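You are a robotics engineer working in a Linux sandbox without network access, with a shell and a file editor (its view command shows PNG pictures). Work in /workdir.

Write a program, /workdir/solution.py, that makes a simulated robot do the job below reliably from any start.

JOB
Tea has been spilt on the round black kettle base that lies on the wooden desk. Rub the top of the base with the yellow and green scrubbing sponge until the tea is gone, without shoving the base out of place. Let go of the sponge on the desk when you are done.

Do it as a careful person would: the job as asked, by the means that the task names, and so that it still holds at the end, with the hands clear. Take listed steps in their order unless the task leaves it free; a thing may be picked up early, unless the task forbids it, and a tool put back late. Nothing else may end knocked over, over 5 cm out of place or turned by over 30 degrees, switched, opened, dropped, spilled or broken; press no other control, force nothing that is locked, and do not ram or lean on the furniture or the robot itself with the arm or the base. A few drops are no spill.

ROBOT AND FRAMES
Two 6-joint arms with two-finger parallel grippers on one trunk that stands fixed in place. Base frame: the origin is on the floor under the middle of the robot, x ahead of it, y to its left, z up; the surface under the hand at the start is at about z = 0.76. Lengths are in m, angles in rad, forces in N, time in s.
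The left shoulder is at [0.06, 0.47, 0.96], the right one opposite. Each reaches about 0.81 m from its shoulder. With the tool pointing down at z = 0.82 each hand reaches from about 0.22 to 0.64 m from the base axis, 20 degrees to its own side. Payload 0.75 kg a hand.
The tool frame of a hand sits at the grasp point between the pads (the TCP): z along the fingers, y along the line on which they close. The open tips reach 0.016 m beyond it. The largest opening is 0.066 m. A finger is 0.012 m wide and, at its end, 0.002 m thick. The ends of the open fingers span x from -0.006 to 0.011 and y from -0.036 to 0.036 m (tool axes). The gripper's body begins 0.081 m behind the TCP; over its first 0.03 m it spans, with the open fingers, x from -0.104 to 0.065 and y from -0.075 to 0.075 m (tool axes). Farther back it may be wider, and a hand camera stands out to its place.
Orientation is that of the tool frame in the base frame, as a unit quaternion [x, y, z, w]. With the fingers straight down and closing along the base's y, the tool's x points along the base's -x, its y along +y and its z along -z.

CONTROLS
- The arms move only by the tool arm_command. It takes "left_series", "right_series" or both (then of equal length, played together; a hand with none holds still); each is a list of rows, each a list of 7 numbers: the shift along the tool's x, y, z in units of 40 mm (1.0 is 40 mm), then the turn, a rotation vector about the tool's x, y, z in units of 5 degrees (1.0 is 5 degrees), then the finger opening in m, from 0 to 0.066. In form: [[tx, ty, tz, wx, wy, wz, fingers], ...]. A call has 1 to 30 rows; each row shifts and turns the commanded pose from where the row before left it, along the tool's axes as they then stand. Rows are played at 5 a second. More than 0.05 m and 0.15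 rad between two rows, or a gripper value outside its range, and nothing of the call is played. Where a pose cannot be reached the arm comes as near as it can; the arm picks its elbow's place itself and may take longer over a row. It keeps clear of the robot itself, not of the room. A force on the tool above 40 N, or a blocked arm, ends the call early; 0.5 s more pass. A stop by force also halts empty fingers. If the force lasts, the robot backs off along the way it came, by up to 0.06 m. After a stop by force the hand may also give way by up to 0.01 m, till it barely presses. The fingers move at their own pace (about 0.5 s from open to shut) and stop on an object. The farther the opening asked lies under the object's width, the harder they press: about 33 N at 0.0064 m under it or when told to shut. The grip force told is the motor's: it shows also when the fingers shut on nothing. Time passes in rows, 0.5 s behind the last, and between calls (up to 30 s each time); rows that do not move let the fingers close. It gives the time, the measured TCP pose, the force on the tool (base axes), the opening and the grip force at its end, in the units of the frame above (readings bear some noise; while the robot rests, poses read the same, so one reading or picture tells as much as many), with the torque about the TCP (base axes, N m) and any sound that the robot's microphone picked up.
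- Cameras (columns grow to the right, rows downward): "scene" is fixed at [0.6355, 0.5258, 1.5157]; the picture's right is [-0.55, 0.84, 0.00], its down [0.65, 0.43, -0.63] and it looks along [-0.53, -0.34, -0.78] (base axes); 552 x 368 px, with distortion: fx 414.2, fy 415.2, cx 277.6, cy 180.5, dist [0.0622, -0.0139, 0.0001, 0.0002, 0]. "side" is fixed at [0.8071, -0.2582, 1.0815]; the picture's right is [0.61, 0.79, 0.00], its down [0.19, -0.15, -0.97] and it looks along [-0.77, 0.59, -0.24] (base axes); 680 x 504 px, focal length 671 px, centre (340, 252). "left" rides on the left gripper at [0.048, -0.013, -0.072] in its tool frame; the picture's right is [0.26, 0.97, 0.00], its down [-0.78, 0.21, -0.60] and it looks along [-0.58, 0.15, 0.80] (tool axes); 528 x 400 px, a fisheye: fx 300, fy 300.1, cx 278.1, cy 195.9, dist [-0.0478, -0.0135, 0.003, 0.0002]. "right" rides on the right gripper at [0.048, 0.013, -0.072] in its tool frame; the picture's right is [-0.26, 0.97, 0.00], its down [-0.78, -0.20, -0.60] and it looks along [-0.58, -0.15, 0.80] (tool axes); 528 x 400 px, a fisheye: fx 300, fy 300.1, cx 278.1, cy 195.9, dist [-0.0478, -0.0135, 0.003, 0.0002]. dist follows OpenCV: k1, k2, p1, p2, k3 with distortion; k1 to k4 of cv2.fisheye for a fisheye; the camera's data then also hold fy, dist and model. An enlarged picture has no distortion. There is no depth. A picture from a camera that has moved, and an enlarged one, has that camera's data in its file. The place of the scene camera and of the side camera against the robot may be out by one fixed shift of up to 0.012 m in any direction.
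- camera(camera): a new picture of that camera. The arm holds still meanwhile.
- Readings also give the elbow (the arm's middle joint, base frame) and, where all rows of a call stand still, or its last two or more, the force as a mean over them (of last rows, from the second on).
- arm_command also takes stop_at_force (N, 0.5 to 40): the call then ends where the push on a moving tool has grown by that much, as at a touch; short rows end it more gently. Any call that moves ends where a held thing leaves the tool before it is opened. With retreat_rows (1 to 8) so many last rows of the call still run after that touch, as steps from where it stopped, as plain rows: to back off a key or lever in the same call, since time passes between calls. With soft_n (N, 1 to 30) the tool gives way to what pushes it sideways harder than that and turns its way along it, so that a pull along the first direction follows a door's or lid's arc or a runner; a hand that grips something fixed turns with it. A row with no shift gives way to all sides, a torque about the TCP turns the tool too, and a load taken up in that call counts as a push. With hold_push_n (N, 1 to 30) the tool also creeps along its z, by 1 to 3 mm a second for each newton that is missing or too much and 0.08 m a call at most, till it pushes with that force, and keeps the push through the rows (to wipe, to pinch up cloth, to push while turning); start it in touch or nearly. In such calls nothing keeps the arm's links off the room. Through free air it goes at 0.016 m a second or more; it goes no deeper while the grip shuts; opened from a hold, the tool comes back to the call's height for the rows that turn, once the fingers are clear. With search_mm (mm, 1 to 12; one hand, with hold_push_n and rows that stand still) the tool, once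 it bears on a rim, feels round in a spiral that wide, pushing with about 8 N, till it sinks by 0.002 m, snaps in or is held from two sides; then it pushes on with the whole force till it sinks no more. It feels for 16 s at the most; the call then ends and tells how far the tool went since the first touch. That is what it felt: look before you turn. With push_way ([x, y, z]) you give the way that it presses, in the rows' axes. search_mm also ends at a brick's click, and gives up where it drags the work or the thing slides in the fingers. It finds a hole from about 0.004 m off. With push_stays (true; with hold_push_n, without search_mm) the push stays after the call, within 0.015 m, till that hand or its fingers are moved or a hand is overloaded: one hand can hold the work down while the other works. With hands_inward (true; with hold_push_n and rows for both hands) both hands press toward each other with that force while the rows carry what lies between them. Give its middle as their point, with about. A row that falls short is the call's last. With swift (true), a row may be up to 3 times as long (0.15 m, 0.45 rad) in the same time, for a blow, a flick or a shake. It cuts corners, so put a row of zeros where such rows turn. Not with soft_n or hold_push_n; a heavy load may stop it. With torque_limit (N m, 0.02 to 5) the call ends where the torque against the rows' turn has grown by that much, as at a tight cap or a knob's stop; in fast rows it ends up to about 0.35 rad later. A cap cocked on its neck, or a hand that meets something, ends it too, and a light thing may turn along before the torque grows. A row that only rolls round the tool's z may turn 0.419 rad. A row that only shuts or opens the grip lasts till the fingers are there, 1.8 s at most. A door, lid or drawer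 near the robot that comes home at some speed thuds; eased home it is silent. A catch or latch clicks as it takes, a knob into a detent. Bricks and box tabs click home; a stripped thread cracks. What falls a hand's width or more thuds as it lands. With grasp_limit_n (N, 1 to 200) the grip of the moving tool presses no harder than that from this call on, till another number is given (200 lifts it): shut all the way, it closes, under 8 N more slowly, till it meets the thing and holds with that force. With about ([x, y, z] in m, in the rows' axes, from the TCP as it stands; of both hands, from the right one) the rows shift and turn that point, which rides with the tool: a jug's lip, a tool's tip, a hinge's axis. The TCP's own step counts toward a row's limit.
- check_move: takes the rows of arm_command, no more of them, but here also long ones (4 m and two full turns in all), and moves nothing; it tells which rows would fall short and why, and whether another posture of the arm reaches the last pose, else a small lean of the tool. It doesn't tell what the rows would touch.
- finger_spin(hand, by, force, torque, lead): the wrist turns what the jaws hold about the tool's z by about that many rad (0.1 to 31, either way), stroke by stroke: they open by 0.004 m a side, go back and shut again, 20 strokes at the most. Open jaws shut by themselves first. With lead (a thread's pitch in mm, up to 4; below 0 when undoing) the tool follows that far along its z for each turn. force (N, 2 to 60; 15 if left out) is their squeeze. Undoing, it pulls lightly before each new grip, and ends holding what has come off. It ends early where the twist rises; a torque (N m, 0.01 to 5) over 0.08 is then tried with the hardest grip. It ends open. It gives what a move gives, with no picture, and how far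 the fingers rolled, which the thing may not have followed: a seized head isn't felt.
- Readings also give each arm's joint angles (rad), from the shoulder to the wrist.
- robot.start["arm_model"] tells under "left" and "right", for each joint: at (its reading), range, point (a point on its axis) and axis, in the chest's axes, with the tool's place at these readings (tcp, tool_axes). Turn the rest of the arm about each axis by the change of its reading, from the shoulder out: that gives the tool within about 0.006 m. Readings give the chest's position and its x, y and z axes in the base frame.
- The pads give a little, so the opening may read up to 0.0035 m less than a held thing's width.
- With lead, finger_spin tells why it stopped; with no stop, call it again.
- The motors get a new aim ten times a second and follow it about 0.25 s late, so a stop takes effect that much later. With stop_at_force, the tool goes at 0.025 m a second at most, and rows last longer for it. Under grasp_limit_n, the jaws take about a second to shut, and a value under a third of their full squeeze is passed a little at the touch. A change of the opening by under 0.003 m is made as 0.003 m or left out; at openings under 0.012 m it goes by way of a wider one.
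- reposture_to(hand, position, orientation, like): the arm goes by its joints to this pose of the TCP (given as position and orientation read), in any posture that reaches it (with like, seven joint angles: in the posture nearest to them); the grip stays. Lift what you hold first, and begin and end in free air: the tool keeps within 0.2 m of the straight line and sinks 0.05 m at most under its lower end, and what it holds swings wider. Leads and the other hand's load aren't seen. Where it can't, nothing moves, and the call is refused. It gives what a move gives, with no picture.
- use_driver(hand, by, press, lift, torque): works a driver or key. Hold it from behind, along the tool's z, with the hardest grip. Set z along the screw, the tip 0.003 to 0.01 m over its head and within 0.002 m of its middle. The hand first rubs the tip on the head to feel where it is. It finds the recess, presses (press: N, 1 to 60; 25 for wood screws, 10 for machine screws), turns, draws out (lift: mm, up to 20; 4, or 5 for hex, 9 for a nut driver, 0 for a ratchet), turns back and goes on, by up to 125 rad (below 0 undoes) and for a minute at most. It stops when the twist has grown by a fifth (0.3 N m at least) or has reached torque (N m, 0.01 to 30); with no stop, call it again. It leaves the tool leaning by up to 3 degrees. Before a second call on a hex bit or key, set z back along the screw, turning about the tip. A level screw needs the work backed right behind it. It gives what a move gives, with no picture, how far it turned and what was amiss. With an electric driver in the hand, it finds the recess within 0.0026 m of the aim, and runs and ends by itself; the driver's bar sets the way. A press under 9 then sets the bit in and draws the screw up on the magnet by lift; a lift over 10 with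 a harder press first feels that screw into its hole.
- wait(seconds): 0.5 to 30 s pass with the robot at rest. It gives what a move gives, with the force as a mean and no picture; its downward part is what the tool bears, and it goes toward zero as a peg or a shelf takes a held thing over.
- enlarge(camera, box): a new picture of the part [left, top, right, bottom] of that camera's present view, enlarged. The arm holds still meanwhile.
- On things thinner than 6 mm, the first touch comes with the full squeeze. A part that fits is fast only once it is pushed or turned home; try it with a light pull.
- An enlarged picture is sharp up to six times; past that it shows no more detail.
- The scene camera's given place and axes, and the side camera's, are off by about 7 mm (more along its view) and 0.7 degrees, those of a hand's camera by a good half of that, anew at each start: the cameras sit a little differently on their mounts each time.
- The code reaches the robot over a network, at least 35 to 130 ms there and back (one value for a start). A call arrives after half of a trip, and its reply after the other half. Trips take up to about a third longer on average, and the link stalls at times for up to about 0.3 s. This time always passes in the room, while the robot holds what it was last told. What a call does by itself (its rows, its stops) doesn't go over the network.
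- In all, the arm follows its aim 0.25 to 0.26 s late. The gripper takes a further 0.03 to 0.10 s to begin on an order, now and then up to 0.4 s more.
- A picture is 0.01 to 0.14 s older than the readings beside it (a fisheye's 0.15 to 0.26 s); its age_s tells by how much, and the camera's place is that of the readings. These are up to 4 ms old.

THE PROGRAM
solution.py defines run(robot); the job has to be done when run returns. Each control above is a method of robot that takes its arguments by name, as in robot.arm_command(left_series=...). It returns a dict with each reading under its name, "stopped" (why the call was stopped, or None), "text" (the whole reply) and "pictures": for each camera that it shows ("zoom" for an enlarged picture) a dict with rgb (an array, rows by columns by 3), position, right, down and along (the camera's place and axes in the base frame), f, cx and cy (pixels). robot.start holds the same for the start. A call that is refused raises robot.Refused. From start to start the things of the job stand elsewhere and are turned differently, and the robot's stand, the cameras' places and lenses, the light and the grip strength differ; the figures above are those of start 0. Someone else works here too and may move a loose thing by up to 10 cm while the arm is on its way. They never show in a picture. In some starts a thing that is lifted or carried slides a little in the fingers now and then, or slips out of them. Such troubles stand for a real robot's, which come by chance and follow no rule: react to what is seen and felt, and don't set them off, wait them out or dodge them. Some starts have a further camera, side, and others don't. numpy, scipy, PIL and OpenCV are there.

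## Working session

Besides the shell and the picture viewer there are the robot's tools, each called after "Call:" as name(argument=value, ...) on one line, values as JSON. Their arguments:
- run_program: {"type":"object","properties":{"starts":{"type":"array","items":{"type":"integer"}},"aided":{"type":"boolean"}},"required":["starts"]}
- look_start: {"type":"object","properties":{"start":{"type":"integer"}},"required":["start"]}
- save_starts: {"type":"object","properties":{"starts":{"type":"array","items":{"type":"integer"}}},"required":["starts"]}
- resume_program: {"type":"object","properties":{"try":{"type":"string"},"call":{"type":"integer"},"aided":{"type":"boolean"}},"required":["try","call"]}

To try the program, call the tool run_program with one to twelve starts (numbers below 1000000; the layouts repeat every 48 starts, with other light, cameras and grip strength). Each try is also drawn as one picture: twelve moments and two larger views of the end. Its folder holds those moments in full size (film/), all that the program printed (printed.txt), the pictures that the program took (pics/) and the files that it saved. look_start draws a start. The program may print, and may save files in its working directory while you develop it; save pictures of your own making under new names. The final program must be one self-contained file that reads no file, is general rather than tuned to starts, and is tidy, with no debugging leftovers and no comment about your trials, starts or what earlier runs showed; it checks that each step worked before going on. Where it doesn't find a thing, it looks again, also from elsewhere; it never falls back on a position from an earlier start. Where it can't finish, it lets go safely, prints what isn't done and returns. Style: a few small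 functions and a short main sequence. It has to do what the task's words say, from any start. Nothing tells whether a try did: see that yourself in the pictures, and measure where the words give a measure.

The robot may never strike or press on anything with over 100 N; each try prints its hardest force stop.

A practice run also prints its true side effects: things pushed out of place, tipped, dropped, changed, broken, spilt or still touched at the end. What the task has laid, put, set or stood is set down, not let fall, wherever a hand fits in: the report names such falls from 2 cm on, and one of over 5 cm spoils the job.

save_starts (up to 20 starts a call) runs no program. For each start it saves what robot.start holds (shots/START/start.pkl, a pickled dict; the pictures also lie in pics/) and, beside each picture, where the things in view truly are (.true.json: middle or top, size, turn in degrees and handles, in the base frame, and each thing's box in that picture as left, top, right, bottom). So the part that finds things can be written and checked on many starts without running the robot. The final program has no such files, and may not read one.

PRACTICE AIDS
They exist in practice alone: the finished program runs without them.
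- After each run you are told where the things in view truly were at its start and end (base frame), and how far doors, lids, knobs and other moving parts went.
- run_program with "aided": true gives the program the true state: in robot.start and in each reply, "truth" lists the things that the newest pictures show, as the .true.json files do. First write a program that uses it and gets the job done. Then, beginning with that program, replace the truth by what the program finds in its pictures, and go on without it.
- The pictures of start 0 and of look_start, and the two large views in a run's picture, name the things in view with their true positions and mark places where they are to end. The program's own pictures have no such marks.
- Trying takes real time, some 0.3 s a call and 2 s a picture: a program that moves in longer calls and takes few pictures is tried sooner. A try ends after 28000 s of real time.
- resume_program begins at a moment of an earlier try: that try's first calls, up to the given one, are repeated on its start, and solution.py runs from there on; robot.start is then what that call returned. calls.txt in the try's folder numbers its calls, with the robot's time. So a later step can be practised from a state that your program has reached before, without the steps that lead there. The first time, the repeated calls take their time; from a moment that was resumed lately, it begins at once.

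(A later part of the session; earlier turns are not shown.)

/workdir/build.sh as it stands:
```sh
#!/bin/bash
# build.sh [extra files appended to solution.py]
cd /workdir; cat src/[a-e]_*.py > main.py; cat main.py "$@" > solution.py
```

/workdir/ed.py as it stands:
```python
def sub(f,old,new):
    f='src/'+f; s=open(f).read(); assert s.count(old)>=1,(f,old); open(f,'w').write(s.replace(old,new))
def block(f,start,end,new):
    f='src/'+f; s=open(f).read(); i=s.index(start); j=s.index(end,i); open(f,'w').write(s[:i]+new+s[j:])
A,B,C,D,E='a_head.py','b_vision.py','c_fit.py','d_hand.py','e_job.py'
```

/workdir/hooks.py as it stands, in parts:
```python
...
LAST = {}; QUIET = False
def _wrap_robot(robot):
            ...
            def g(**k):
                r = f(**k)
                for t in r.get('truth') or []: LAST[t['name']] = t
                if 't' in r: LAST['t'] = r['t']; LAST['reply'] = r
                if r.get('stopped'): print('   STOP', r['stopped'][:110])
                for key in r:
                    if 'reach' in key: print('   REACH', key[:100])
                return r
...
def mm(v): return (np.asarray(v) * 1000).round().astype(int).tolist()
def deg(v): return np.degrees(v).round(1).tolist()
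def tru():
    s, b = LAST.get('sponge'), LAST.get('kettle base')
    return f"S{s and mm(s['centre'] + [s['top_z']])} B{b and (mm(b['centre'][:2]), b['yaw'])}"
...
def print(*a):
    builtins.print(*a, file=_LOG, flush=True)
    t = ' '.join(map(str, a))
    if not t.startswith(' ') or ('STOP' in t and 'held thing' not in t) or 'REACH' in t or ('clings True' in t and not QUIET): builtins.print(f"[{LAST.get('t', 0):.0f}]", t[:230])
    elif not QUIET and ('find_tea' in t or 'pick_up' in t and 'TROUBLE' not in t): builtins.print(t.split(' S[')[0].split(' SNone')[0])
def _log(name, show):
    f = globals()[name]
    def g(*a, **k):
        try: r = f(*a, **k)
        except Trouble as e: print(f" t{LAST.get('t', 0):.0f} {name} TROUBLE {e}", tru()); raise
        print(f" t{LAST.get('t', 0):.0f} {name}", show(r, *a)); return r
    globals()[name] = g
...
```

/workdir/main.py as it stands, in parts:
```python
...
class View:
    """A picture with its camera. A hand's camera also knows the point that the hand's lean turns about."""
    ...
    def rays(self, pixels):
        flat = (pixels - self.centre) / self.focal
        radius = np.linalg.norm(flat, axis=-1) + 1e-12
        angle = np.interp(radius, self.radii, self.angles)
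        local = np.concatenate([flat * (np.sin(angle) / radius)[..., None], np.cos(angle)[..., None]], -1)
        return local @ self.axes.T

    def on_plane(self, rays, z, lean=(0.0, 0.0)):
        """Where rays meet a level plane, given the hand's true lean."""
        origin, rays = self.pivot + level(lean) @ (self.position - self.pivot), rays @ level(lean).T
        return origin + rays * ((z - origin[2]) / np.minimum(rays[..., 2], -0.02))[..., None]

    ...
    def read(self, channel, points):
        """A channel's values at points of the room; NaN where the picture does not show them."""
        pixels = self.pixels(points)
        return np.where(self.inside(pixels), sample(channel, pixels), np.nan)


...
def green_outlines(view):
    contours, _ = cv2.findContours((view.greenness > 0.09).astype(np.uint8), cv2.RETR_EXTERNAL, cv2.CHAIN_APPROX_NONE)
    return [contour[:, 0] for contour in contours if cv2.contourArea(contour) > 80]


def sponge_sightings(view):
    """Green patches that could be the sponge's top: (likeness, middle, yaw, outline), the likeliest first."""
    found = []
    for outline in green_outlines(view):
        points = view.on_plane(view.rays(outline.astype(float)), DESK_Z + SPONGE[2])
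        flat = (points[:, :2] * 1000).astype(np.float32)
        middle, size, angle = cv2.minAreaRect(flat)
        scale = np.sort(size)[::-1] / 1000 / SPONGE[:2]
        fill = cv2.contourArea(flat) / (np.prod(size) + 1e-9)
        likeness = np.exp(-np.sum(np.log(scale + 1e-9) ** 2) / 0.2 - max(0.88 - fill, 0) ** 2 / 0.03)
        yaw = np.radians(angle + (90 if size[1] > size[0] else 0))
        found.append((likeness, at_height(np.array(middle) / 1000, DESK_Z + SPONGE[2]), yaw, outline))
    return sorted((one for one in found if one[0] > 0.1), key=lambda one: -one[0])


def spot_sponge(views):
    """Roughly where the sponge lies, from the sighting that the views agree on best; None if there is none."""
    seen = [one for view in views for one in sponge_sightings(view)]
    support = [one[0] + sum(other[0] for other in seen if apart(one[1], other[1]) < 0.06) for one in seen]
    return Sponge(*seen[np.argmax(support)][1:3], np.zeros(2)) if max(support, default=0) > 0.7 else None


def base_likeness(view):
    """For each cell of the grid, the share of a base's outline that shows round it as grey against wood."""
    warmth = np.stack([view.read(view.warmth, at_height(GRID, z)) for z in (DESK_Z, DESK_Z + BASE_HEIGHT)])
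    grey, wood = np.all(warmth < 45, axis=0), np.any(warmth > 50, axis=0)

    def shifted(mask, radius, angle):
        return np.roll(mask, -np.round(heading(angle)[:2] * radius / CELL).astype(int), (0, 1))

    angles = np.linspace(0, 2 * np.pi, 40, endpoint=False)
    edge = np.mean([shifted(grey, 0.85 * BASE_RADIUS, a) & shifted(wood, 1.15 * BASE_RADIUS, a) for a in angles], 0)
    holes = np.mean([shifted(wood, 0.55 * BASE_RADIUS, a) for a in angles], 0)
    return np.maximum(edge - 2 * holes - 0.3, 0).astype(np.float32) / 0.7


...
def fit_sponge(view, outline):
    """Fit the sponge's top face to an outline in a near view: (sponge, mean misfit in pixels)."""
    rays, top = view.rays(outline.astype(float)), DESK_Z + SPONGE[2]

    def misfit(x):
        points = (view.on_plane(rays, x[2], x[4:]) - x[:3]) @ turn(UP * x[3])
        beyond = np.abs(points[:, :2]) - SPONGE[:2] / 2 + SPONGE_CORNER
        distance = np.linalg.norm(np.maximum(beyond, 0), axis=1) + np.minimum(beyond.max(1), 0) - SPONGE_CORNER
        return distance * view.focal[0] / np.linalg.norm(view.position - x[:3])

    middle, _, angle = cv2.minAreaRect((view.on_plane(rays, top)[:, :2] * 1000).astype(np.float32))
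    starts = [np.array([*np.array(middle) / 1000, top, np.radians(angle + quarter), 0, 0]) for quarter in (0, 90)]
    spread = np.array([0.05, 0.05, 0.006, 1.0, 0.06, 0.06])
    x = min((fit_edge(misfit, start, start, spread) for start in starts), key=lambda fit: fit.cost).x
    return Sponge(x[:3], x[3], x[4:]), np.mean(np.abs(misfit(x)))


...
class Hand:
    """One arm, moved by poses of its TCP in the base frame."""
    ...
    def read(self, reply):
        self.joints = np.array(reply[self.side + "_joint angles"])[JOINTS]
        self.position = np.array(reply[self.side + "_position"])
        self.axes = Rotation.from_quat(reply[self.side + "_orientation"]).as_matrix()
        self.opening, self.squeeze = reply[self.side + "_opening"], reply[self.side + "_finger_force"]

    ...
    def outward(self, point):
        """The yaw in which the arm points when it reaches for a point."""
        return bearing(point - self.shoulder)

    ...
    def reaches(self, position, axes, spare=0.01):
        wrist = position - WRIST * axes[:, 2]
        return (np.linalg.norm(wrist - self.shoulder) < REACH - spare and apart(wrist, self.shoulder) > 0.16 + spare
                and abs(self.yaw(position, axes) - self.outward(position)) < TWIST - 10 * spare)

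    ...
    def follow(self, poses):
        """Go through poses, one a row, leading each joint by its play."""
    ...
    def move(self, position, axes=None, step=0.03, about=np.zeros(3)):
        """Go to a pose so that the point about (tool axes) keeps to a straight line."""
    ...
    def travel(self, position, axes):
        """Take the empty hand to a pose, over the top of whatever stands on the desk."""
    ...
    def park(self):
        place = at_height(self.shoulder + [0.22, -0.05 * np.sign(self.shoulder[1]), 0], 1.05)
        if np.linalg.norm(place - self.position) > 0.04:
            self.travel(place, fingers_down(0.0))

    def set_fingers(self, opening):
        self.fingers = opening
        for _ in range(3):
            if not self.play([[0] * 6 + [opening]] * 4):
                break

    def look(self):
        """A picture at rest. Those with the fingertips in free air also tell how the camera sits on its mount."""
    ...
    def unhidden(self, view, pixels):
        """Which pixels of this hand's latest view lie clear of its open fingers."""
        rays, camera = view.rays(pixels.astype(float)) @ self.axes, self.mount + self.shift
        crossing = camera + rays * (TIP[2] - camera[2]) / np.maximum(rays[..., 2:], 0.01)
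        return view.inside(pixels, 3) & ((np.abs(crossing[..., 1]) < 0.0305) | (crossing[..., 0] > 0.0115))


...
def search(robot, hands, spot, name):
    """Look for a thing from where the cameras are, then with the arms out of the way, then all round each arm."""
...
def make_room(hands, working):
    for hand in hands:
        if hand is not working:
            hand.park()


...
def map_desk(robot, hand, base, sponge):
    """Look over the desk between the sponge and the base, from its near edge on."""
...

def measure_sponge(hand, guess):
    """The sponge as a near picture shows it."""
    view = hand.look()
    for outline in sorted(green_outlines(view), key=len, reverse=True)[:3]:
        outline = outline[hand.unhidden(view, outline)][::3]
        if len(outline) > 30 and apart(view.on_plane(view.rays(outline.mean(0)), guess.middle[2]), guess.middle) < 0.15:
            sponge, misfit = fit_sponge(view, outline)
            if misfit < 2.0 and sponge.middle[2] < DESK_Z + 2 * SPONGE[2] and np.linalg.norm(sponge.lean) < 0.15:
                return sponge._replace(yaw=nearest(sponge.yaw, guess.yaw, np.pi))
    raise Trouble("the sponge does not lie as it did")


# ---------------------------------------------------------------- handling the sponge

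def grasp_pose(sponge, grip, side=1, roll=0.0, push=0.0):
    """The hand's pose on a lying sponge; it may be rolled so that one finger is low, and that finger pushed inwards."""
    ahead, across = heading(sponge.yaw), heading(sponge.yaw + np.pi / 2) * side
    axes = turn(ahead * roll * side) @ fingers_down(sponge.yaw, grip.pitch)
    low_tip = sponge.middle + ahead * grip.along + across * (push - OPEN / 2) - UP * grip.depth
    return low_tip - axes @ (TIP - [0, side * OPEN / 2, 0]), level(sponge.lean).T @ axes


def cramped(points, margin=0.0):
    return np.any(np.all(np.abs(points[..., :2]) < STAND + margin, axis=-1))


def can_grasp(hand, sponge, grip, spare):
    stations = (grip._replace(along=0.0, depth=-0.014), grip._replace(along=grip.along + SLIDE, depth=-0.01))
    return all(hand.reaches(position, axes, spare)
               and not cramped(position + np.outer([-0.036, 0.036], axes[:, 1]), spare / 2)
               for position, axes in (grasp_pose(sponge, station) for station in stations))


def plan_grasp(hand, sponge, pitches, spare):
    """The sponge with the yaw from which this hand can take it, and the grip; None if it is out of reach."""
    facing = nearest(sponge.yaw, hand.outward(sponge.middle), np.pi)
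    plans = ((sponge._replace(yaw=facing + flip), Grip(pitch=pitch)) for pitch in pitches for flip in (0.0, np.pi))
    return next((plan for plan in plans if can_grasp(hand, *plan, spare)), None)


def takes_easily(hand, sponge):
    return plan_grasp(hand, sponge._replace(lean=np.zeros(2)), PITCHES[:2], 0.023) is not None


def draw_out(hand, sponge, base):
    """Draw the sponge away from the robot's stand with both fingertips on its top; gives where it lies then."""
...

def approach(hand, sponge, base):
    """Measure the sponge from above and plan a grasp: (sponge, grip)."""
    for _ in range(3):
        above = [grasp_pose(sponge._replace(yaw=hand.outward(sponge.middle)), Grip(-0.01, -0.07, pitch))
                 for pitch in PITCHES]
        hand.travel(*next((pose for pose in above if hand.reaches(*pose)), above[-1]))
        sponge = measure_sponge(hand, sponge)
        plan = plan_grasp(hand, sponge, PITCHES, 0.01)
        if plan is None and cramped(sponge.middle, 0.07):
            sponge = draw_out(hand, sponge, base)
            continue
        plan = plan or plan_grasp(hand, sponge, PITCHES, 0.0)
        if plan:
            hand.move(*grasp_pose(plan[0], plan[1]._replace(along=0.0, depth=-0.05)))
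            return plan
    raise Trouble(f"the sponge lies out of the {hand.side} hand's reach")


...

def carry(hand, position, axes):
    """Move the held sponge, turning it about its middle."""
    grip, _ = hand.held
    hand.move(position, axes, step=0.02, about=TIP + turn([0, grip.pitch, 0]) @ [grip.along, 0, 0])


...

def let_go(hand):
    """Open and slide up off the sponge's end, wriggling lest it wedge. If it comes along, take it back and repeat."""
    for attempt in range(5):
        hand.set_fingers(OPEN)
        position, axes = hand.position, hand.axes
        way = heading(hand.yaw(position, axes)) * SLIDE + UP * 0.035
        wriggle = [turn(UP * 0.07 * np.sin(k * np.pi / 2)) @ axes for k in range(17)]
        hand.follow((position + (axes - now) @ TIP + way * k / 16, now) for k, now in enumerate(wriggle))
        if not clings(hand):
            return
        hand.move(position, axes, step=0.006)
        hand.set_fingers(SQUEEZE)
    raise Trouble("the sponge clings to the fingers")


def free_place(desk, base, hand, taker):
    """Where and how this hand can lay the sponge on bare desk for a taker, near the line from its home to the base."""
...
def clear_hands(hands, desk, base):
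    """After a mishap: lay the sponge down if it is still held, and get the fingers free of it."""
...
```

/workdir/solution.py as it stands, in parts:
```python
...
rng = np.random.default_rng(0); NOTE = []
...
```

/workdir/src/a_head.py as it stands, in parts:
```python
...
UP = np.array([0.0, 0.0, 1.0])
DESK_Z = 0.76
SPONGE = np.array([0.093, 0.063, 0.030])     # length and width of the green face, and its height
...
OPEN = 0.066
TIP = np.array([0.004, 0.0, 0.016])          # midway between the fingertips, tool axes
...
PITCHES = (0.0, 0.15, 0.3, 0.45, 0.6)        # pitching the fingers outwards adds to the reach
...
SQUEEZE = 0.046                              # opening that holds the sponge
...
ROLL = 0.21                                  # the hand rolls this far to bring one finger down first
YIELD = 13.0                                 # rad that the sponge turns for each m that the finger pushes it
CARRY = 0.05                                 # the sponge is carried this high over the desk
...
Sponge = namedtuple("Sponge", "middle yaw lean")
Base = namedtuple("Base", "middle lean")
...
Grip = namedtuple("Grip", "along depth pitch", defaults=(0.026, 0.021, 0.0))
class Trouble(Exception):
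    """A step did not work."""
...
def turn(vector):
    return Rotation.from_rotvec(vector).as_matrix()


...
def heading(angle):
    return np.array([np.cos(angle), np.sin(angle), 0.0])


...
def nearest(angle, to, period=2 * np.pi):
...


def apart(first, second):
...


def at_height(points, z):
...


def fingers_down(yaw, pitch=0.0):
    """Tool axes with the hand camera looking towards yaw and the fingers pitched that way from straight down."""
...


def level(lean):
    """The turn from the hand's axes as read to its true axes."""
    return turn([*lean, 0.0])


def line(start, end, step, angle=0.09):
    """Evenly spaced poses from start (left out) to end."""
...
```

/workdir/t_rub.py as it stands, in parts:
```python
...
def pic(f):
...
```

View /workdir/my/a.png

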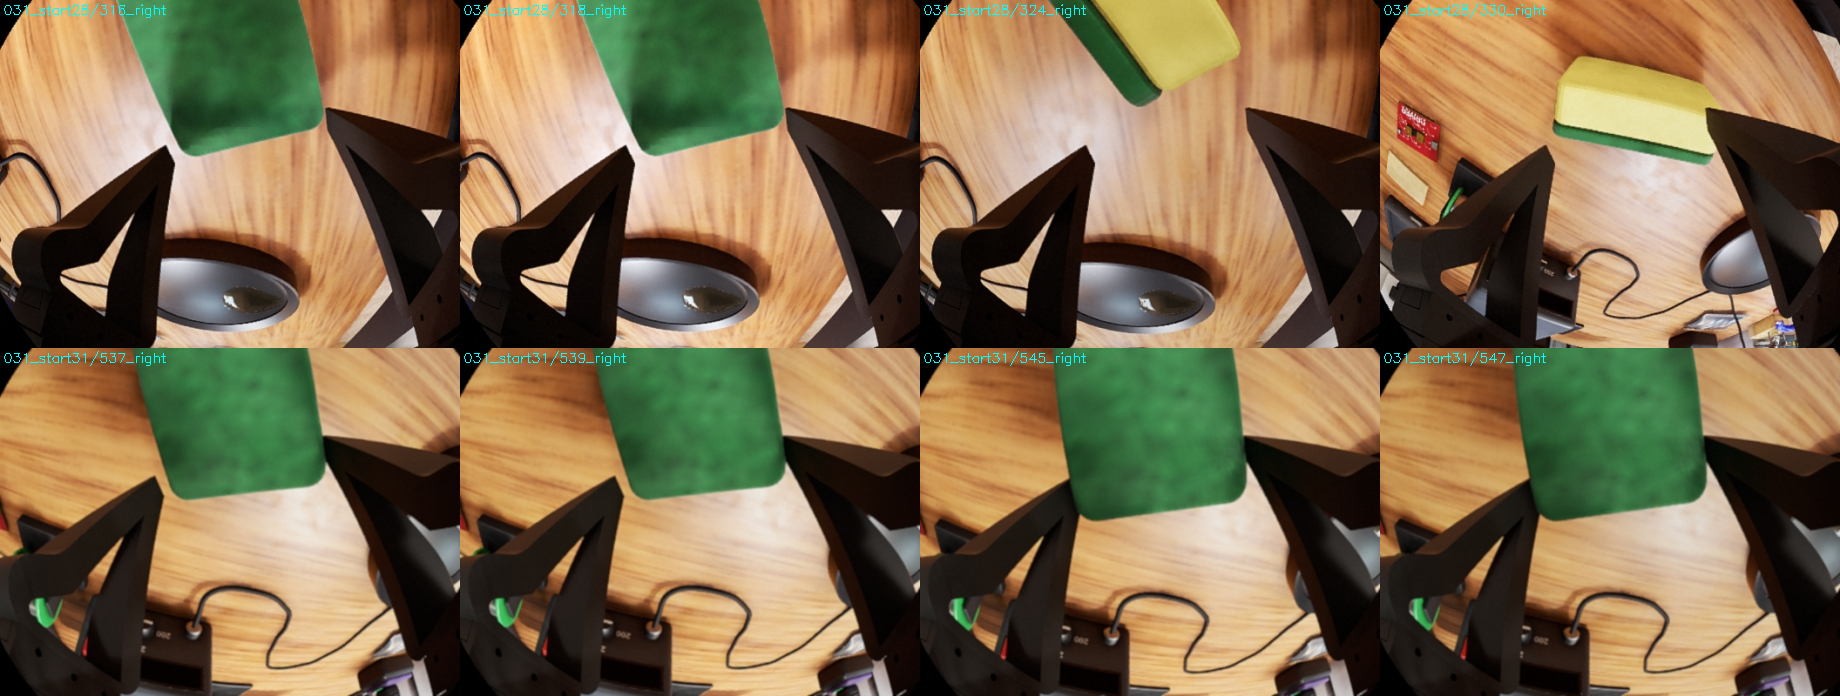

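```bash
cd /workdir && python3 - <<'EOF'
from ed import *
sub(A,'YIELD = 13.0 ','YIELD = 10.0 ')
sub(A,'# rad that the sponge turns for each m that the finger pushes it','# rad that the hand turns with the sponge for each m that it pushes it')
block(E,'def measure_sponge','# ---------------------------------------------------------------- handling','''def measure_sponge(hand, guess):
    """The sponge as a near picture shows it; None unless it lies flat near the guess."""
    view = hand.look()
    for outline in sorted(green_outlines(view), key=len, reverse=True)[:3]:
        outline = outline[hand.unhidden(view, outline)][::3]
        if len(outline) > 30 and apart(view.on_plane(view.rays(outline.mean(0)), guess.middle[2]), guess.middle) < 0.15:
            sponge, misfit = fit_sponge(view, outline)
            if misfit < 2.0 and sponge.middle[2] < DESK_Z + 2 * SPONGE[2] and np.linalg.norm(sponge.lean) < 0.15:
                return sponge._replace(yaw=nearest(sponge.yaw, guess.yaw, np.pi))
    return None


''')
sub(B,'def base_likeness','''def spot_upright(view, near):
    """A sponge that stands on its long side: the middle of its green upper edge and the yaw to its yellow side."""
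    for outline in green_outlines(view):
        middle, size, yaw = footprint(view, outline, DESK_Z + SPONGE[1])
        if apart(middle, near) < 0.12 and abs(size[0] - SPONGE[0]) < 0.025 and size[1] < 0.45 * size[0]:
            sides = yaw + np.array([np.pi, -np.pi]) / 2
            beside = [middle + heading(side) * (size[1] / 2 + 0.01) + np.outer(np.arange(-3, 4) * 0.01, heading(yaw))
                      for side in sides]
            return middle, sides[np.argmax([np.nan_to_num(view.read(view.greenness, row), nan=-1).sum() for row in beside])]
    return None


def base_likeness''')
block(B,'def sponge_sightings','def spot_sponge','''def footprint(view, outline, z):
    """The rectangle round an outline on a level plane: its middle, its length and width, and its yaw."""
    points = view.on_plane(view.rays(outline.astype(float)), z)
    middle, size, angle = cv2.minAreaRect((points[:, :2] * 1000).astype(np.float32))
    return at_height(np.array(middle) / 1000, z), np.sort(size)[::-1] / 1000, np.radians(angle + 90 * (size[1] > size[0]))


def sponge_sightings(view):
    """Green patches that could be the sponge's top: (likeness, middle, yaw)."""
    for outline in green_outlines(view):
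        middle, size, yaw = footprint(view, outline, DESK_Z + SPONGE[2])
        flat = view.on_plane(view.rays(outline.astype(float)), middle[2])[:, :2].astype(np.float32)
        fill = cv2.contourArea(flat) / (np.prod(size) + 1e-12)
        likeness = np.exp(-np.sum(np.log(size / SPONGE[:2] + 1e-9) ** 2) / 0.2 - max(0.88 - fill, 0) ** 2 / 0.03)
        if likeness > 0.1:
            yield likeness, middle, yaw


''')
block(C,'    middle, _, angle = cv2.minAreaRect','    spread = np','''    middle, _, yaw = footprint(view, outline, DESK_Z + SPONGE[2])
    starts = [np.r_[middle, yaw + quarter, 0, 0] for quarter in (0, np.pi / 2)]
''')
sub(C,'rays, top = view.rays(outline.astype(float)), DESK_Z + SPONGE[2]','rays = view.rays(outline.astype(float))')
block(E,'def approach','def carry','''def first_in_reach(hand, poses):
    return next((pose for pose in poses if hand.reaches(*pose)), poses[-1])


def push_over(hand, edge, way):
    """Push a sponge that stands on its side over onto its yellow face."""
    yaw = nearest(way, hand.outward(edge), np.pi)
    pitches = [pitch * np.sign(np.cos(yaw - hand.outward(edge))) for pitch in PITCHES]
    position, axes = first_in_reach(hand, [(edge - fingers_down(yaw, pitch) @ TIP, fingers_down(yaw, pitch))
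                                           for pitch in pitches])
    for forward, rise in ((-0.035, 0.03), (-0.035, -0.016), (0.0, -0.016), (0.04, -0.006), (0.04, 0.03)):
        hand.move(position + heading(way) * forward + UP * rise, axes, step=0.008)


def inspect(hand, sponge):
    """Measure the sponge from above. Should it stand on its side, lay it flat first."""
    for _ in range(3):
        facing = sponge._replace(yaw=hand.outward(sponge.middle))
        hand.travel(*first_in_reach(hand, [grasp_pose(facing, Grip(-0.01, -0.085, pitch)) for pitch in PITCHES]))
        measured = measure_sponge(hand, sponge)
        if measured:
            return measured
        upright = spot_upright(hand.look(), sponge.middle)
        if upright:
            push_over(hand, *upright)
            sponge = sponge._replace(middle=at_height(upright[0] + 0.06 * heading(upright[1]), sponge.middle[2]))
    raise Trouble("the sponge does not lie where it did")


def approach(hand, sponge, base):
    """Plan a grasp, and come down over the sponge, measuring it on the way: (sponge, grip, side of the low finger)."""
    sponge = inspect(hand, sponge)
    if cramped(sponge.middle, 0.07) and not plan_grasp(hand, sponge, PITCHES, 0.01):
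        sponge = inspect(hand, draw_out(hand, sponge, base))
    plan = plan_grasp(hand, sponge, PITCHES, 0.01) or plan_grasp(hand, sponge, PITCHES, 0.0)
    if plan is None:
        raise Trouble(f"the sponge lies out of the {hand.side} hand's reach")
    sponge, grip = plan
    side = 1 if np.sin(hand.outward(sponge.middle) - sponge.yaw) > 0 else -1
    hand.move(*grasp_pose(sponge, grip._replace(along=0.0, depth=-0.05)))
    for _ in range(4):
        hover = grasp_pose(sponge, grip._replace(along=0.0, depth=-0.014), side, ROLL, -0.005)
        hand.move(*hover, step=0.02)
        before, sponge = sponge, measure_sponge(hand, sponge)
        if sponge is None or not can_grasp(hand, sponge, grip, -0.006):
            raise Trouble("the sponge has been moved")
        if apart(before.middle, sponge.middle) < 0.003 and np.linalg.norm(hand.position - hover[0]) < 0.005:
            break
    return sponge, grip, side


def slip_over(hand, sponge, grip, side, leeway):
    """The sponge fills the open hand exactly: one finger goes down first and pushes it into line for the other.

    Gives the sponge between the fingertips. If it tilts, a finger is on its edge: the hand backs off and gives None.
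    """
    def go(*stations):
        poses = [(hand.position, hand.axes)]
        for roll, push, depth, step in stations:
            position, axes = grasp_pose(sponge, grip._replace(depth=depth), side, roll, push)
            poses += line(poses[-1], (position, turn(UP * side * YIELD * max(push, 0)) @ axes), step, 0.04)
        hand.follow(poses[1:])

    go((ROLL, -0.006, -0.012, 0.008), (ROLL, -0.006, 0.007, 0.005), (ROLL, 0.007, 0.007, 0.003), (0, 0.014, 0.007, 0.02))
    now = measure_sponge(hand, sponge)
    if now and abs((now.lean - sponge.lean) @ heading(now.yaw)[:2]) < leeway and abs(seat(hand, now)[0][1]) < 0.005:
        return now
    go((ROLL, 0.01, 0.006, 0.02), (ROLL, -0.002, 0.002, 0.004), (ROLL, -0.004, -0.03, 0.008))
    return None


def seat(hand, sponge):
    """Where the fingertips are from the middle of the sponge's top, in its axes, and how far it is turned from them."""
    axes = level(sponge.lean) @ hand.axes
    tip = (hand.position + axes @ TIP - sponge.middle) @ turn(UP * sponge.yaw)
    return tip, nearest(sponge.yaw - hand.yaw(hand.position, axes), 0.0)


def line_up(hand, sponge, depth):
    """Turn the open fingers till they lie square to the sponge, which else wedges in them, and lower them to a depth."""
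    for _ in range(3):
        tip, twist = seat(hand, sponge)
        if abs(twist) < 0.04 and tip[2] + depth < 0.003:
            break
        axes = turn(UP * 0.8 * twist) @ hand.axes
        hand.move(hand.position + (hand.axes - axes) @ TIP - UP * max(tip[2] + depth - 0.001, 0), axes, step=0.003)
        sponge = measure_sponge(hand, sponge)
        if sponge is None:
            break
    return sponge


def pick_up(hand, sponge, base):
    """Take the sponge by one end and lift it."""
    for leeway in (0.035, 0.04, 0.05, 0.06):
        sponge, grip, side = approach(hand, sponge, base)
        between = slip_over(hand, sponge, grip, side, leeway)
        seated = between and line_up(hand, between, grip.depth)
        if seated:
            along, _, height = seat(hand, seated)[0]
            hand.held = grip._replace(along=along, depth=-height), seated.lean
            hand.set_fingers(SQUEEZE)
            hand.move(hand.position + UP * CARRY, step=0.01)
            return
        if between:
            let_go(hand)
    raise Trouble("the fingers did not get round the sponge")


''')
block(E,'    try:\n        below','def let_go','''    below = measure_sponge(hand, Sponge(hand.position, 0.0, np.zeros(2)))
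    return below is None or np.linalg.norm(below.lean - hand.held[1]) > 0.09


''')
EOF
cat > x3.py <<'E'

QUIET = True
NOTE = []
_slip = slip_over
def slip_over(hand, sponge, grip, side, leeway):
    global measure_sponge
    m = measure_sponge; s0 = np.array(LAST['sponge']['centre'])
    def spy(h, g):
        now = m(h, g); t = LAST['sponge']; o = f"{hand.side[0]}{side:+d} p{grip.pitch} T{t['top_z'] * 1000 - 792:.0f} m{np.linalg.norm(np.array(t['centre']) - s0) * 1000:.0f}"
        if now:
            tip, tw = seat(h, now); d = np.degrees(now.lean - g.lean)
            o += f" x{tip[0] * 1000:.0f} y{tip[1] * 1000:.0f} z{tip[2] * 1000:.0f} w{np.degrees(tw) * side:.1f} r{side * d @ heading(now.yaw)[:2]:.1f} q{d @ heading(now.yaw + np.pi / 2)[:2]:.1f}"
        NOTE.append(o); return now
    measure_sponge = spy
    try: r = _slip(hand, sponge, grip, side, leeway)
    finally: measure_sponge = m
    print(' ENT', NOTE[-1], 'ok' if r else 'BACK'); return r
_log('spot_upright', lambda r, *a: f"{r and (mm(r[0]), deg(r[1]))} {tru()}")

def wriggle(hand, way, twist, side, n=16, pitch=0.0):
    position, axes = hand.position, hand.axes; poses = []
    for k in range(1, n + 1):
        w = np.sin(k * np.pi / (2 if twist < 0.1 and side < 0.004 and not pitch else 4)); a = turn(UP * twist * w) @ axes @ turn([0, pitch * w, 0])
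        poses.append((position + (axes - a) @ TIP + way * k / n + axes[:, 1] * side * w, a))
    hand.follow(poses)
def recover(hand, r):
    ahead = heading(hand.yaw(hand.position, hand.axes))
    if r == 'S': hand.set_fingers(0.054); hand.set_fingers(OPEN)
    if r == 'L': wriggle(hand, np.zeros(3), 0.0, 0.012)
    if r == 'Y': wriggle(hand, ahead * 0.015, 0.2, 0.0)
    if r == 'P': wriggle(hand, np.zeros(3), 0.0, 0.0, 16, 0.15)
def state(hand):
    hand.look(); t = LAST['sponge']; return t['top_z'] > 0.7945, f"{t['centre'][2] * 1000 - 776:.0f}"

def run(robot):
    robot = _wrap_robot(robot)
    hands = [Hand(robot, "left"), Hand(robot, "right")]
    seed = int(robot.start['right_position'][0] * 1e4); rng = np.random.default_rng(seed)
    sponge = search(robot, hands, spot_sponge, "sponge")
    base = Base(np.r_[LAST['kettle base']['centre'][:2], 0.783], np.zeros(2)); hands[1].park()
    desk = map_desk(robot, hands[0], base, sponge); hand = hands[1]; res = []; j = seed
    for k in range(18):
        try:
            make_room(hands, hand); pick_up(hand, sponge._replace(lean=np.zeros(2)), base)
            other = hands[hand is hands[0]]; taker = other if k % 2 else hand
            place = free_place(desk, base, hand, taker)
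            for _ in range(30):
                alt = place._replace(yaw=hand.outward(place.middle) + rng.uniform(-2.5, 2.5))
                ends = alt.middle + np.outer([-0.02, 0.06], heading(alt.yaw))
                if can_grasp(hand, alt, hand.held[0], 0.01) and takes_easily(taker, alt) and apart(ends, base.middle).min() > 0.145: place = alt; break
            position, axes = grasp_pose(place, hand.held[0])
            carry(hand, position + UP * CARRY, axes); hand.move(position + UP * 0.002, axes, step=0.008)
            hand.set_fingers(OPEN); gen = k % 3
            a = turn(UP * rng.uniform(0.1, 0.16) * rng.choice([-1, 1])) @ hand.axes
            hand.move(hand.position + (hand.axes - a) @ TIP, a, step=0.003)
            hand.move(hand.position + heading(hand.yaw(hand.position, hand.axes)) * [0.04, 0.02, 0.01][gen] + UP * 0.035, step=0.006)
            up, z = state(hand); out = f"{gen}:{z}"
            if up:
                j += 1
                for r in [('SLYP' * 3)[j % 4 + i // 2] for i in range(8)]:
                    recover(hand, r); up, z = state(hand); out += f"{r}{z}"
                    if not up or LAST['sponge']['top_z'] > 0.82 and LAST['sponge']['centre'][2] < 0.7945 and z == '17': break
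            res.append(out); print(' REL', out)
            hand.move(hand.position + UP * 0.03); hand.look()
            sponge = Sponge(np.r_[LAST['sponge']['centre'][:2], 0.79], place.yaw, np.zeros(2)); hand = taker
        except Trouble as e:
            print('T', k, e)
            try:
                clear_hands(hands, desk, base); sponge = Sponge(np.r_[LAST['sponge']['centre'][:2], 0.79], 0.0, np.zeros(2))
                hand = min(hands, key=lambda h: apart(h.shoulder, sponge.middle))
            except Trouble as e: print('END', e); break
    print(*res)
E
./build.sh hooks.py x3.py; python3 -c "import solution" && rm -f log.txt; python3 - <<'E'
from t_rub import *
for f,near in (('runs/031_start28/pics/330_right.png',[.342,-.149,.79]),):
    v=View(pic(f)); print(spot_upright(v,np.array(near)), [footprint(v,o,0.823) for o in green_outlines(v)], v.position)
E
```

```text
(array([ 0.3, -0.1,  0.8]), np.float64(3.440799567719009)) [(array([ 0.5, -0.2,  0.8]), array([0., 0.]), np.float64(2.8443694948670637)), (array([ 0.3, -0.1,  0.8]), array([0.1, 0. ]), np.float64(1.8700032409241123))] [ 0.3 -0.2  0.9]
```

Call:
run_program(starts=[28,32,34,35,36,37], aided=true)

```text
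start 28: the program ran to its end; ended at 840 s after 616 calls; force stops 0; side effects: none; picture: runs/032_start28/film.png
truly, at the start (base frame, m): sponge middle [0.235, -0.065, 0.776]; kettle base middle [0.39, 0.12, 0.771], turned -90.0 degrees; iron cord middle [0.554, 0.128, 0.795]; gooseneck holder middle [0.443, 0.389, 0.801], turned -90.0 degrees; soldering iron middle [0.541, 0.463, 0.869], turned -6.0 degrees; parts bag middle [0.585, 0.29, 0.77], turned -75.0 degrees; soldering station power switch middle [0.56, -0.154, 0.819], turned to -12.0 degrees (shut -12.0, open 12.0); usb stick middle [0.484, 0.449, 0.764], turned 110.0 degrees; cordless drill trigger middle [0.69, 0.357, 0.935], slid to -0.0 (shut 0.0, open 0.008); soldering station heat dial middle [0.556, -0.116, 0.788], turned to 0.0 degrees (shut 0.0, open 180.0); solder reel middle [0.512, -0.21, 0.796], turned -90.0 degrees; small measuring cup middle [0.575, 0.415, 0.785], turned -90.0 degrees; cordless drill middle [0.69, 0.334, 0.885], turned 180.0 degrees; needle-nose pliers middle [0.406, 0.498, 0.765], turned -140.0 degrees; screwdriver middle [0.616, 0.506, 1.055], turned -90.0 degrees; drill chuck middle [0.69, 0.428, 0.982], turned to -0.0 degrees (shut 0.0, open 360.0)
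truly, at the end (base frame, m): sponge middle [0.286, -0.007, 0.776]; kettle base middle [0.39, 0.12, 0.771], turned -90.0 degrees; soldering station heat dial middle [0.556, -0.116, 0.788], turned to 0.0 degrees (shut 0.0, open 180.0); solder reel middle [0.512, -0.21, 0.796], turned -90.0 degrees; soldering station power switch middle [0.56, -0.154, 0.819], turned to -12.0 degrees (shut -12.0, open 12.0); iron cord middle [0.554, 0.128, 0.795]; flux brush middle [0.465, -0.51, 0.769], turned -90.0 degrees; test cradle clamp middle [0.55, -0.543, 0.847], turned to 105.0 degrees (shut 0.0, open 105.0); lithium cell middle [0.498, -0.431, 0.769], turned -85.0 degrees; driver board middle [0.505, -0.31, 0.764], turned -82.0 degrees; soldering station middle [0.623, -0.11, 0.805], turned -90.0 degrees; lithium cell middle [0.561, -0.441, 0.769], turned -85.0 degrees; test cradle middle [0.555, -0.61, 0.776], turned -90.0 degrees; plywood tag middle [0.595, -0.32, 0.762], turned -96.0 degrees; black banana plug middle [0.593, -0.59, 0.793], turned -90.0 degrees
truly, parts that move: soldering station power switch turns from -12 (shut) to 12 (open) degrees: -12 at the start, -12 to -12 on the way, -12 at the end; cordless drill trigger slides from 0 (shut) to 8 (open) mm: -0 at the start, -0 to -0 on the way, -0 at the end; soldering station heat dial turns from 0 (shut) to 180 (open) degrees: 0 at the start, 0 to 0 on the way, 0 at the end; drill chuck turns from 0 (shut) to 360 (open) degrees: -0 at the start, -0 to -0 on the way, -0 at the end; test cradle clamp turns from 0 (shut) to 105 (open) degrees: 105 at the start, 105 to 105 on the way, 105 at the end
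[598] T 11 the sponge does not lie where it did
[840] 0:0 1:4S6S7L3L4Y6Y6P5P6 2:0 0:4L4L4Y2Y0 1:0 2:14Y0 0:0 1:0 2:6P7P0 0:19S0 1:7L8L8Y5Y5P8P8S10S9 0:17Y0 1:0 2:0 0:0 1:6P7P0 2:0

start 32: the program ran to its end; ended at 1018 s after 749 calls; force stops 0; side effects: none; picture: runs/032_start32/film.png
truly, at the start (base frame, m): sponge middle [0.31, -0.121, 0.776]; kettle base middle [0.39, 0.12, 0.771], turned -90.0 degrees; iron cord middle [0.554, 0.127, 0.795]; soldering station power switch middle [0.56, -0.154, 0.819], turned to -12.0 degrees (shut -12.0, open 12.0); solder reel middle [0.512, -0.21, 0.796], turned -90.0 degrees; soldering station heat dial middle [0.556, -0.116, 0.788], turned to 0.0 degrees (shut 0.0, open 180.0); gooseneck holder middle [0.443, 0.389, 0.801], turned -90.0 degrees; driver board middle [0.505, -0.31, 0.764], turned -82.0 degrees; parts bag middle [0.585, 0.29, 0.77], turned -75.0 degrees; soldering station middle [0.623, -0.11, 0.805], turned -90.0 degrees; soldering iron middle [0.541, 0.463, 0.869], turned -6.0 degrees; usb stick middle [0.484, 0.449, 0.764], turned 110.0 degrees; cordless drill trigger middle [0.69, 0.357, 0.935], slid to -0.0 (shut 0.0, open 0.008); plywood tag middle [0.595, -0.32, 0.762], turned -96.0 degrees; cordless drill middle [0.69, 0.334, 0.885], turned 180.0 degrees; small measuring cup middle [0.575, 0.415, 0.785], turned -90.0 degrees
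truly, at the end (base frame, m): sponge middle [0.316, -0.058, 0.776]; kettle base middle [0.39, 0.12, 0.771], turned -90.0 degrees; soldering station heat dial middle [0.556, -0.116, 0.788], turned to 0.0 degrees (shut 0.0, open 180.0); solder reel middle [0.512, -0.21, 0.796], turned -90.0 degrees; soldering station power switch middle [0.56, -0.154, 0.819], turned to -12.0 degrees (shut -12.0, open 12.0); iron cord middle [0.554, 0.127, 0.795]; driver board middle [0.505, -0.31, 0.764], turned -82.0 degrees; soldering station middle [0.623, -0.11, 0.805], turned -90.0 degrees; flux brush middle [0.465, -0.51, 0.769], turned -90.0 degrees; lithium cell middle [0.498, -0.431, 0.769], turned -85.0 degrees; test cradle clamp middle [0.55, -0.543, 0.847], turned to 105.0 degrees (shut 0.0, open 105.0); lithium cell middle [0.56, -0.441, 0.769], turned -85.0 degrees; plywood tag middle [0.595, -0.32, 0.762], turned -96.0 degrees; test cradle middle [0.555, -0.61, 0.776], turned -90.0 degrees; black banana plug middle [0.593, -0.59, 0.793], turned -90.0 degrees
truly, parts that move: soldering station power switch turns from -12 (shut) to 12 (open) degrees: -12 at the start, -12 to -12 on the way, -12 at the end; soldering station heat dial turns from 0 (shut) to 180 (open) degrees: 0 at the start, 0 to 0 on the way, 0 at the end; cordless drill trigger slides from 0 (shut) to 8 (open) mm: -0 at the start, -0 to -0 on the way, -0 at the end; test cradle clamp turns from 0 (shut) to 105 (open) degrees: 105 at the start, 105 to 105 on the way, 105 at the end; small monitor power switch turns from -12 (shut) to 12 (open) degrees: -12 at the start, -12 to -12 on the way, -12 at the end; small top drawer slides from 0 (shut) to 85 (open) mm: 0 at the start, 0 to 0 on the way,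 0 at the end; drill chuck turns from 0 (shut) to 360 (open) degrees: -0 at the start, -0 to -0 on the way, -0 at the end
[409] T 6 the sponge lies out of the left hand's reach
[1018] 0:0 1:0 2:0 0:0 1:19P0 2:8S9S10L8L9Y8Y8P8P8 1:0 2:0 0:0 1:21L0 2:8Y8Y8P8P7S8S8L8L8 0:0 1:7P6P6S6S8L8L9Y8Y8 2:7S8S9L8L8Y8Y9P8P8 0:0 1:12L14L15Y16Y17 2:0

start 34: the program ran to its end; ended at 914 s after 644 calls; force stops 0; side effects: none; picture: runs/032_start34/film.png
truly, at the start (base frame, m): sponge middle [0.404, -0.084, 0.776]; kettle base middle [0.39, 0.12, 0.771], turned -90.0 degrees; iron cord middle [0.554, 0.127, 0.795]; soldering station power switch middle [0.56, -0.154, 0.819], turned to -12.0 degrees (shut -12.0, open 12.0); solder reel middle [0.512, -0.21, 0.796], turned -90.0 degrees; soldering station heat dial middle [0.556, -0.116, 0.788], turned to 0.0 degrees (shut 0.0, open 180.0); parts bag middle [0.585, 0.29, 0.77], turned -75.0 degrees; gooseneck holder middle [0.443, 0.389, 0.801], turned -90.0 degrees; soldering iron middle [0.541, 0.463, 0.869], turned -6.0 degrees; soldering station middle [0.623, -0.11, 0.805], turned -90.0 degrees; driver board middle [0.505, -0.31, 0.764], turned -82.0 degrees; cordless drill trigger middle [0.69, 0.357, 0.935], slid to -0.0 (shut 0.0, open 0.008); cordless drill middle [0.69, 0.334, 0.885], turned 180.0 degrees; usb stick middle [0.484, 0.449, 0.764], turned 110.0 degrees; drill chuck middle [0.69, 0.427, 0.982], turned to -0.0 degrees (shut 0.0, open 360.0); needle-nose pliers middle [0.406, 0.498, 0.765], turned -140.0 degrees
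truly, at the end (base frame, m): sponge middle [0.35, -0.028, 0.776]; kettle base middle [0.39, 0.12, 0.771], turned -90.0 degrees; soldering station heat dial middle [0.556, -0.116, 0.788], turned to 0.0 degrees (shut 0.0, open 180.0); soldering station power switch middle [0.56, -0.154, 0.819], turned to -12.0 degrees (shut -12.0, open 12.0); solder reel middle [0.512, -0.21, 0.796], turned -90.0 degrees; iron cord middle [0.554, 0.127, 0.795]; soldering station middle [0.623, -0.11, 0.805], turned -90.0 degrees; driver board middle [0.505, -0.31, 0.764], turned -82.0 degrees; parts bag middle [0.585, 0.29, 0.77], turned -75.0 degrees; lithium cell middle [0.498, -0.431, 0.769], turned -85.0 degrees; small monitor middle [0.815, 0.005, 0.92], turned -90.0 degrees
truly, parts that move: soldering station power switch turns from -12 (shut) to 12 (open) degrees: -12 at the start, -12 to -12 on the way, -12 at the end; soldering station heat dial turns from 0 (shut) to 180 (open) degrees: 0 at the start, 0 to 0 on the way, 0 at the end; cordless drill trigger slides from 0 (shut) to 8 (open) mm: -0 at the start, -0 to -0 on the way, -0 at the end; drill chuck turns from 0 (shut) to 360 (open) degrees: -0 at the start, -0 to -0 on the way, -0 at the end; test cradle clamp turns from 0 (shut) to 105 (open) degrees: 105 at the start, 105 to 105 on the way, 105 at the end; small monitor power switch turns from -12 (shut) to 12 (open) degrees: -12 at the start, -12 to -12 on the way, -12 at the end
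[914] 0:0 1:0 2:0 0:0 1:0 2:0 0:20L0 1:21Y9Y6P0 2:7P9P8S9S9L8L8Y8Y8 0:0 1:0 2:0 0:0 1:7S8S8L8L8Y8Y8P8P8 2:0 0:0 1:7L7L7Y7Y7P7P7S7S7 2:0

start 35: the program ran to its end; ended at 773 s after 586 calls; force stops 0; side effects: sponge tipped; sponge on the floor; picture: runs/032_start35/film.png
truly, at the start (base frame, m): sponge middle [0.333, -0.102, 0.776]; kettle base middle [0.44, 0.07, 0.771], turned -90.0 degrees; iron cord middle [0.604, 0.077, 0.795]; soldering station power switch middle [0.61, -0.204, 0.819], turned to -12.0 degrees (shut -12.0, open 12.0); solder reel middle [0.562, -0.26, 0.796], turned -90.0 degrees; gooseneck holder middle [0.493, 0.339, 0.801], turned -90.0 degrees; soldering station heat dial middle [0.606, -0.166, 0.788], turned to 0.0 degrees (shut 0.0, open 180.0); soldering iron middle [0.591, 0.413, 0.869], turned -6.0 degrees; parts bag middle [0.635, 0.24, 0.77], turned -75.0 degrees; driver board middle [0.555, -0.36, 0.764], turned -82.0 degrees; usb stick middle [0.534, 0.399, 0.764], turned 110.0 degrees; soldering station middle [0.673, -0.16, 0.805], turned -90.0 degrees; small measuring cup middle [0.625, 0.365, 0.785], turned -90.0 degrees; needle-nose pliers middle [0.456, 0.448, 0.765], turned -140.0 degrees; cordless drill trigger middle [0.74, 0.307, 0.935], slid to -0.0 (shut 0.0, open 0.008); cordless drill middle [0.74, 0.284, 0.885], turned 180.0 degrees
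truly, at the end (base frame, m): sponge middle [0.293, -0.136, 0.016]; needle-nose pliers middle [0.456, 0.448, 0.765], turned -140.0 degrees; gooseneck holder middle [0.493, 0.339, 0.801], turned -90.0 degrees; screwdriver middle [0.667, 0.456, 1.055], turned -90.0 degrees; flux brush middle [0.515, -0.56, 0.769], turned -90.0 degrees; usb stick middle [0.534, 0.399, 0.764], turned 110.0 degrees; needle-nose pliers middle [0.658, 0.535, 1.026], turned -88.0 degrees; lithium cell middle [0.548, -0.481, 0.769], turned -85.0 degrees; driver board middle [0.555, -0.36, 0.764], turned -82.0 degrees; test cradle clamp middle [0.6, -0.593, 0.847], turned to 105.0 degrees (shut 0.0, open 105.0); needle-nose pliers middle [0.668, 0.585, 1.025], turned -90.0 degrees; solder reel middle [0.562, -0.26, 0.796], turned -90.0 degrees; iron stand middle [0.603, 0.468, 0.826], turned -90.0 degrees; screwdriver middle [0.714, 0.463, 1.036], turned -90.0 degrees; lithium cell middle [0.61, -0.491, 0.769], turned -85.0 degrees; small measuring cup middle [0.625, 0.365, 0.785], turned -90.0 degrees
truly, parts that move: soldering station power switch turns from -12 (shut) to 12 (open) degrees: -12 at the start, -12 to -12 on the way, -12 at the end; soldering station heat dial turns from 0 (shut) to 180 (open) degrees: 0 at the start, 0 to 0 on the way, 0 at the end; cordless drill trigger slides from 0 (shut) to 8 (open) mm: -0 at the start, -0 to -0 on the way, -0 at the end; test cradle clamp turns from 0 (shut) to 105 (open) degrees: 105 at the start, 105 to 105 on the way, 105 at the end; drill chuck turns from 0 (shut) to 360 (open) degrees: -0 at the start, -0 to -0 on the way, -0 at the end
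[723] T 14 the sponge does not lie where it did
[739] T 15 the sponge does not lie where it did
[754] T 16 the sponge does not lie where it did
[770] T 17 the sponge does not lie where it did
[773] 0:0 1:0 2:21Y12Y14P14P0 0:0 1:0 2:0 0:0 1:0 2:8P8P5S5S5L0 0:0 1:0 2:8S11S12L9L9Y10Y9P7P7 0:0 1:8L7L7Y9Y7P5P5S5S5

start 36: the program ran to its end; ended at 1017 s after 716 calls; force stops 0; side effects: none; picture: runs/032_start36/film.png
truly, at the start (base frame, m): sponge middle [0.39, -0.176, 0.776]; kettle base middle [0.44, 0.12, 0.771], turned -90.0 degrees; iron cord middle [0.604, 0.127, 0.795]; solder reel middle [0.562, -0.21, 0.796], turned -90.0 degrees; soldering station power switch middle [0.61, -0.154, 0.819], turned to -12.0 degrees (shut -12.0, open 12.0); gooseneck holder middle [0.493, 0.389, 0.801], turned -90.0 degrees; soldering station heat dial middle [0.606, -0.116, 0.788], turned to 0.0 degrees (shut 0.0, open 180.0); driver board middle [0.555, -0.31, 0.764], turned -82.0 degrees; parts bag middle [0.635, 0.29, 0.77], turned -75.0 degrees; soldering iron middle [0.591, 0.463, 0.869], turned -6.0 degrees; usb stick middle [0.534, 0.449, 0.764], turned 110.0 degrees
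truly, at the end (base frame, m): sponge middle [0.299, -0.022, 0.776]; kettle base middle [0.44, 0.12, 0.771], turned -90.0 degrees; soldering station heat dial middle [0.606, -0.116, 0.788], turned to 0.0 degrees (shut 0.0, open 180.0); solder reel middle [0.562, -0.21, 0.796], turned -90.0 degrees; soldering station power switch middle [0.61, -0.154, 0.819], turned to -12.0 degrees (shut -12.0, open 12.0); iron cord middle [0.604, 0.127, 0.795]; flux brush middle [0.515, -0.51, 0.769], turned -90.0 degrees; driver board middle [0.555, -0.31, 0.764], turned -82.0 degrees; lithium cell middle [0.548, -0.431, 0.769], turned -85.0 degrees; test cradle clamp middle [0.6, -0.543, 0.847], turned to 105.0 degrees (shut 0.0, open 105.0); soldering station middle [0.673, -0.11, 0.805], turned -90.0 degrees; lithium cell middle [0.61, -0.441, 0.769], turned -85.0 degrees
truly, parts that move: soldering station power switch turns from -12 (shut) to 12 (open) degrees: -12 at the start, -12 to -12 on the way, -12 at the end; soldering station heat dial turns from 0 (shut) to 180 (open) degrees: 0 at the start, 0 to 0 on the way, 0 at the end; test cradle clamp turns from 0 (shut) to 105 (open) degrees: 105 at the start, 105 to 105 on the way, 105 at the end; small monitor power switch turns from -12 (shut) to 12 (open) degrees: -12 at the start, -12 to -12 on the way, -12 at the end
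[588] T 10 the fingers did not get round the sponge
[1017] 0:0 1:0 2:8P9P9S9S10L12L12Y9Y10 0:0 1:0 2:0 0:0 1:0 2:0 0:7S7S8L8L8Y7Y7P7P8 2:7L8L8Y8Y9P8P9S9S9 0:23Y23Y24P22P0 1:0 2:0 0:0 1:0 2:5P5P5S6S6L8L8Y5Y6

start 37: the program ran to its end; ended at 526 s after 432 calls; force stops 0; side effects: sponge is still touched; picture: runs/032_start37/film.png
truly, at the start (base frame, m): sponge middle [0.385, -0.185, 0.776]; driver board middle [0.555, -0.36, 0.764], turned -82.0 degrees; solder reel middle [0.562, -0.26, 0.796], turned -90.0 degrees; lithium cell middle [0.548, -0.481, 0.769], turned -85.0 degrees; soldering station power switch middle [0.61, -0.204, 0.819], turned to -12.0 degrees (shut -12.0, open 12.0); plywood tag middle [0.645, -0.37, 0.762], turned -96.0 degrees; lithium cell middle [0.611, -0.491, 0.769], turned -85.0 degrees; flux brush middle [0.515, -0.56, 0.769], turned -90.0 degrees; kettle base middle [0.44, 0.07, 0.771], turned -90.0 degrees; test cradle clamp middle [0.6, -0.593, 0.847], turned to 105.0 degrees (shut 0.0, open 105.0); soldering station heat dial middle [0.606, -0.166, 0.788], turned to 0.0 degrees (shut 0.0, open 180.0); soldering station middle [0.673, -0.16, 0.805], turned -90.0 degrees; cell charger test button middle [0.74, -0.525, 0.797], slid to -0.0 (shut 0.0, open 0.003); black test lead middle [0.662, -0.599, 0.775]; iron cord middle [0.604, 0.078, 0.795]; drill charging dock middle [0.785, -0.355, 0.772], turned -90.0 degrees
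truly, at the end (base frame, m): sponge middle [0.126, 0.171, 0.062]; gooseneck holder middle [0.493, 0.339, 0.801], turned -90.0 degrees; soldering iron middle [0.591, 0.413, 0.869], turned -6.0 degrees; screwdriver middle [0.666, 0.456, 1.055], turned -90.0 degrees; needle-nose pliers middle [0.657, 0.535, 1.026], turned -88.0 degrees; paint marker middle [0.666, 0.497, 1.021], turned -90.0 degrees; flux brush middle [0.515, -0.56, 0.769], turned -90.0 degrees; lithium cell middle [0.548, -0.481, 0.769], turned -85.0 degrees; driver board middle [0.555, -0.36, 0.764], turned -82.0 degrees; test cradle clamp middle [0.6, -0.593, 0.847], turned to 105.0 degrees (shut 0.0, open 105.0); solder reel middle [0.562, -0.26, 0.796], turned -90.0 degrees; screwdriver middle [0.714, 0.463, 1.036], turned -90.0 degrees; screwdriver middle [0.712, 0.493, 1.034], turned -90.0 degrees; screwdriver middle [0.708, 0.529, 1.043], turned -90.0 degrees; lithium cell middle [0.611, -0.491, 0.769], turned -85.0 degrees
truly, parts that move: soldering station power switch turns from -12 (shut) to 12 (open) degrees: -12 at the start, -12 to -12 on the way, -12 at the end; test cradle clamp turns from 0 (shut) to 105 (open) degrees: 105 at the start, 105 to 105 on the way, 105 at the end; soldering station heat dial turns from 0 (shut) to 180 (open) degrees: 0 at the start, 0 to 0 on the way, 0 at the end; cell charger test button slides from 0 (shut) to 3 (open) mm: -0 at the start, -0 to -0 on the way, -0 at the end; small monitor power switch turns from -12 (shut) to 12 (open) degrees: -12 at the start, -12 to -12 on the way, -12 at the end
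[283] T 4 the sponge does not lie where it did
[301] T 5 the sponge does not lie where it did
[320] T 6 the sponge does not lie where it did
[338] T 7 the sponge does not lie where it did
[356] T 8 the sponge does not lie where it did
[375] T 9 the sponge does not lie where it did
[393] T 10 the sponge does not lie where it did
[411] T 11 the sponge does not lie where it did
[430] T 12 the sponge does not lie where it did
[448] T 13 the sponge does not lie where it did
[466] T 14 the sponge does not lie where it did
[485] T 15 the sponge does not lie where it did
[503] T 16 the sponge does not lie where it did
[521] T 17 the sponge does not lie where it did
[526] 0:13P13P13S13S13L14L13Y14Y14 1:0 2:0 0:3S3S3L4L4Y4Y4P5P5
```

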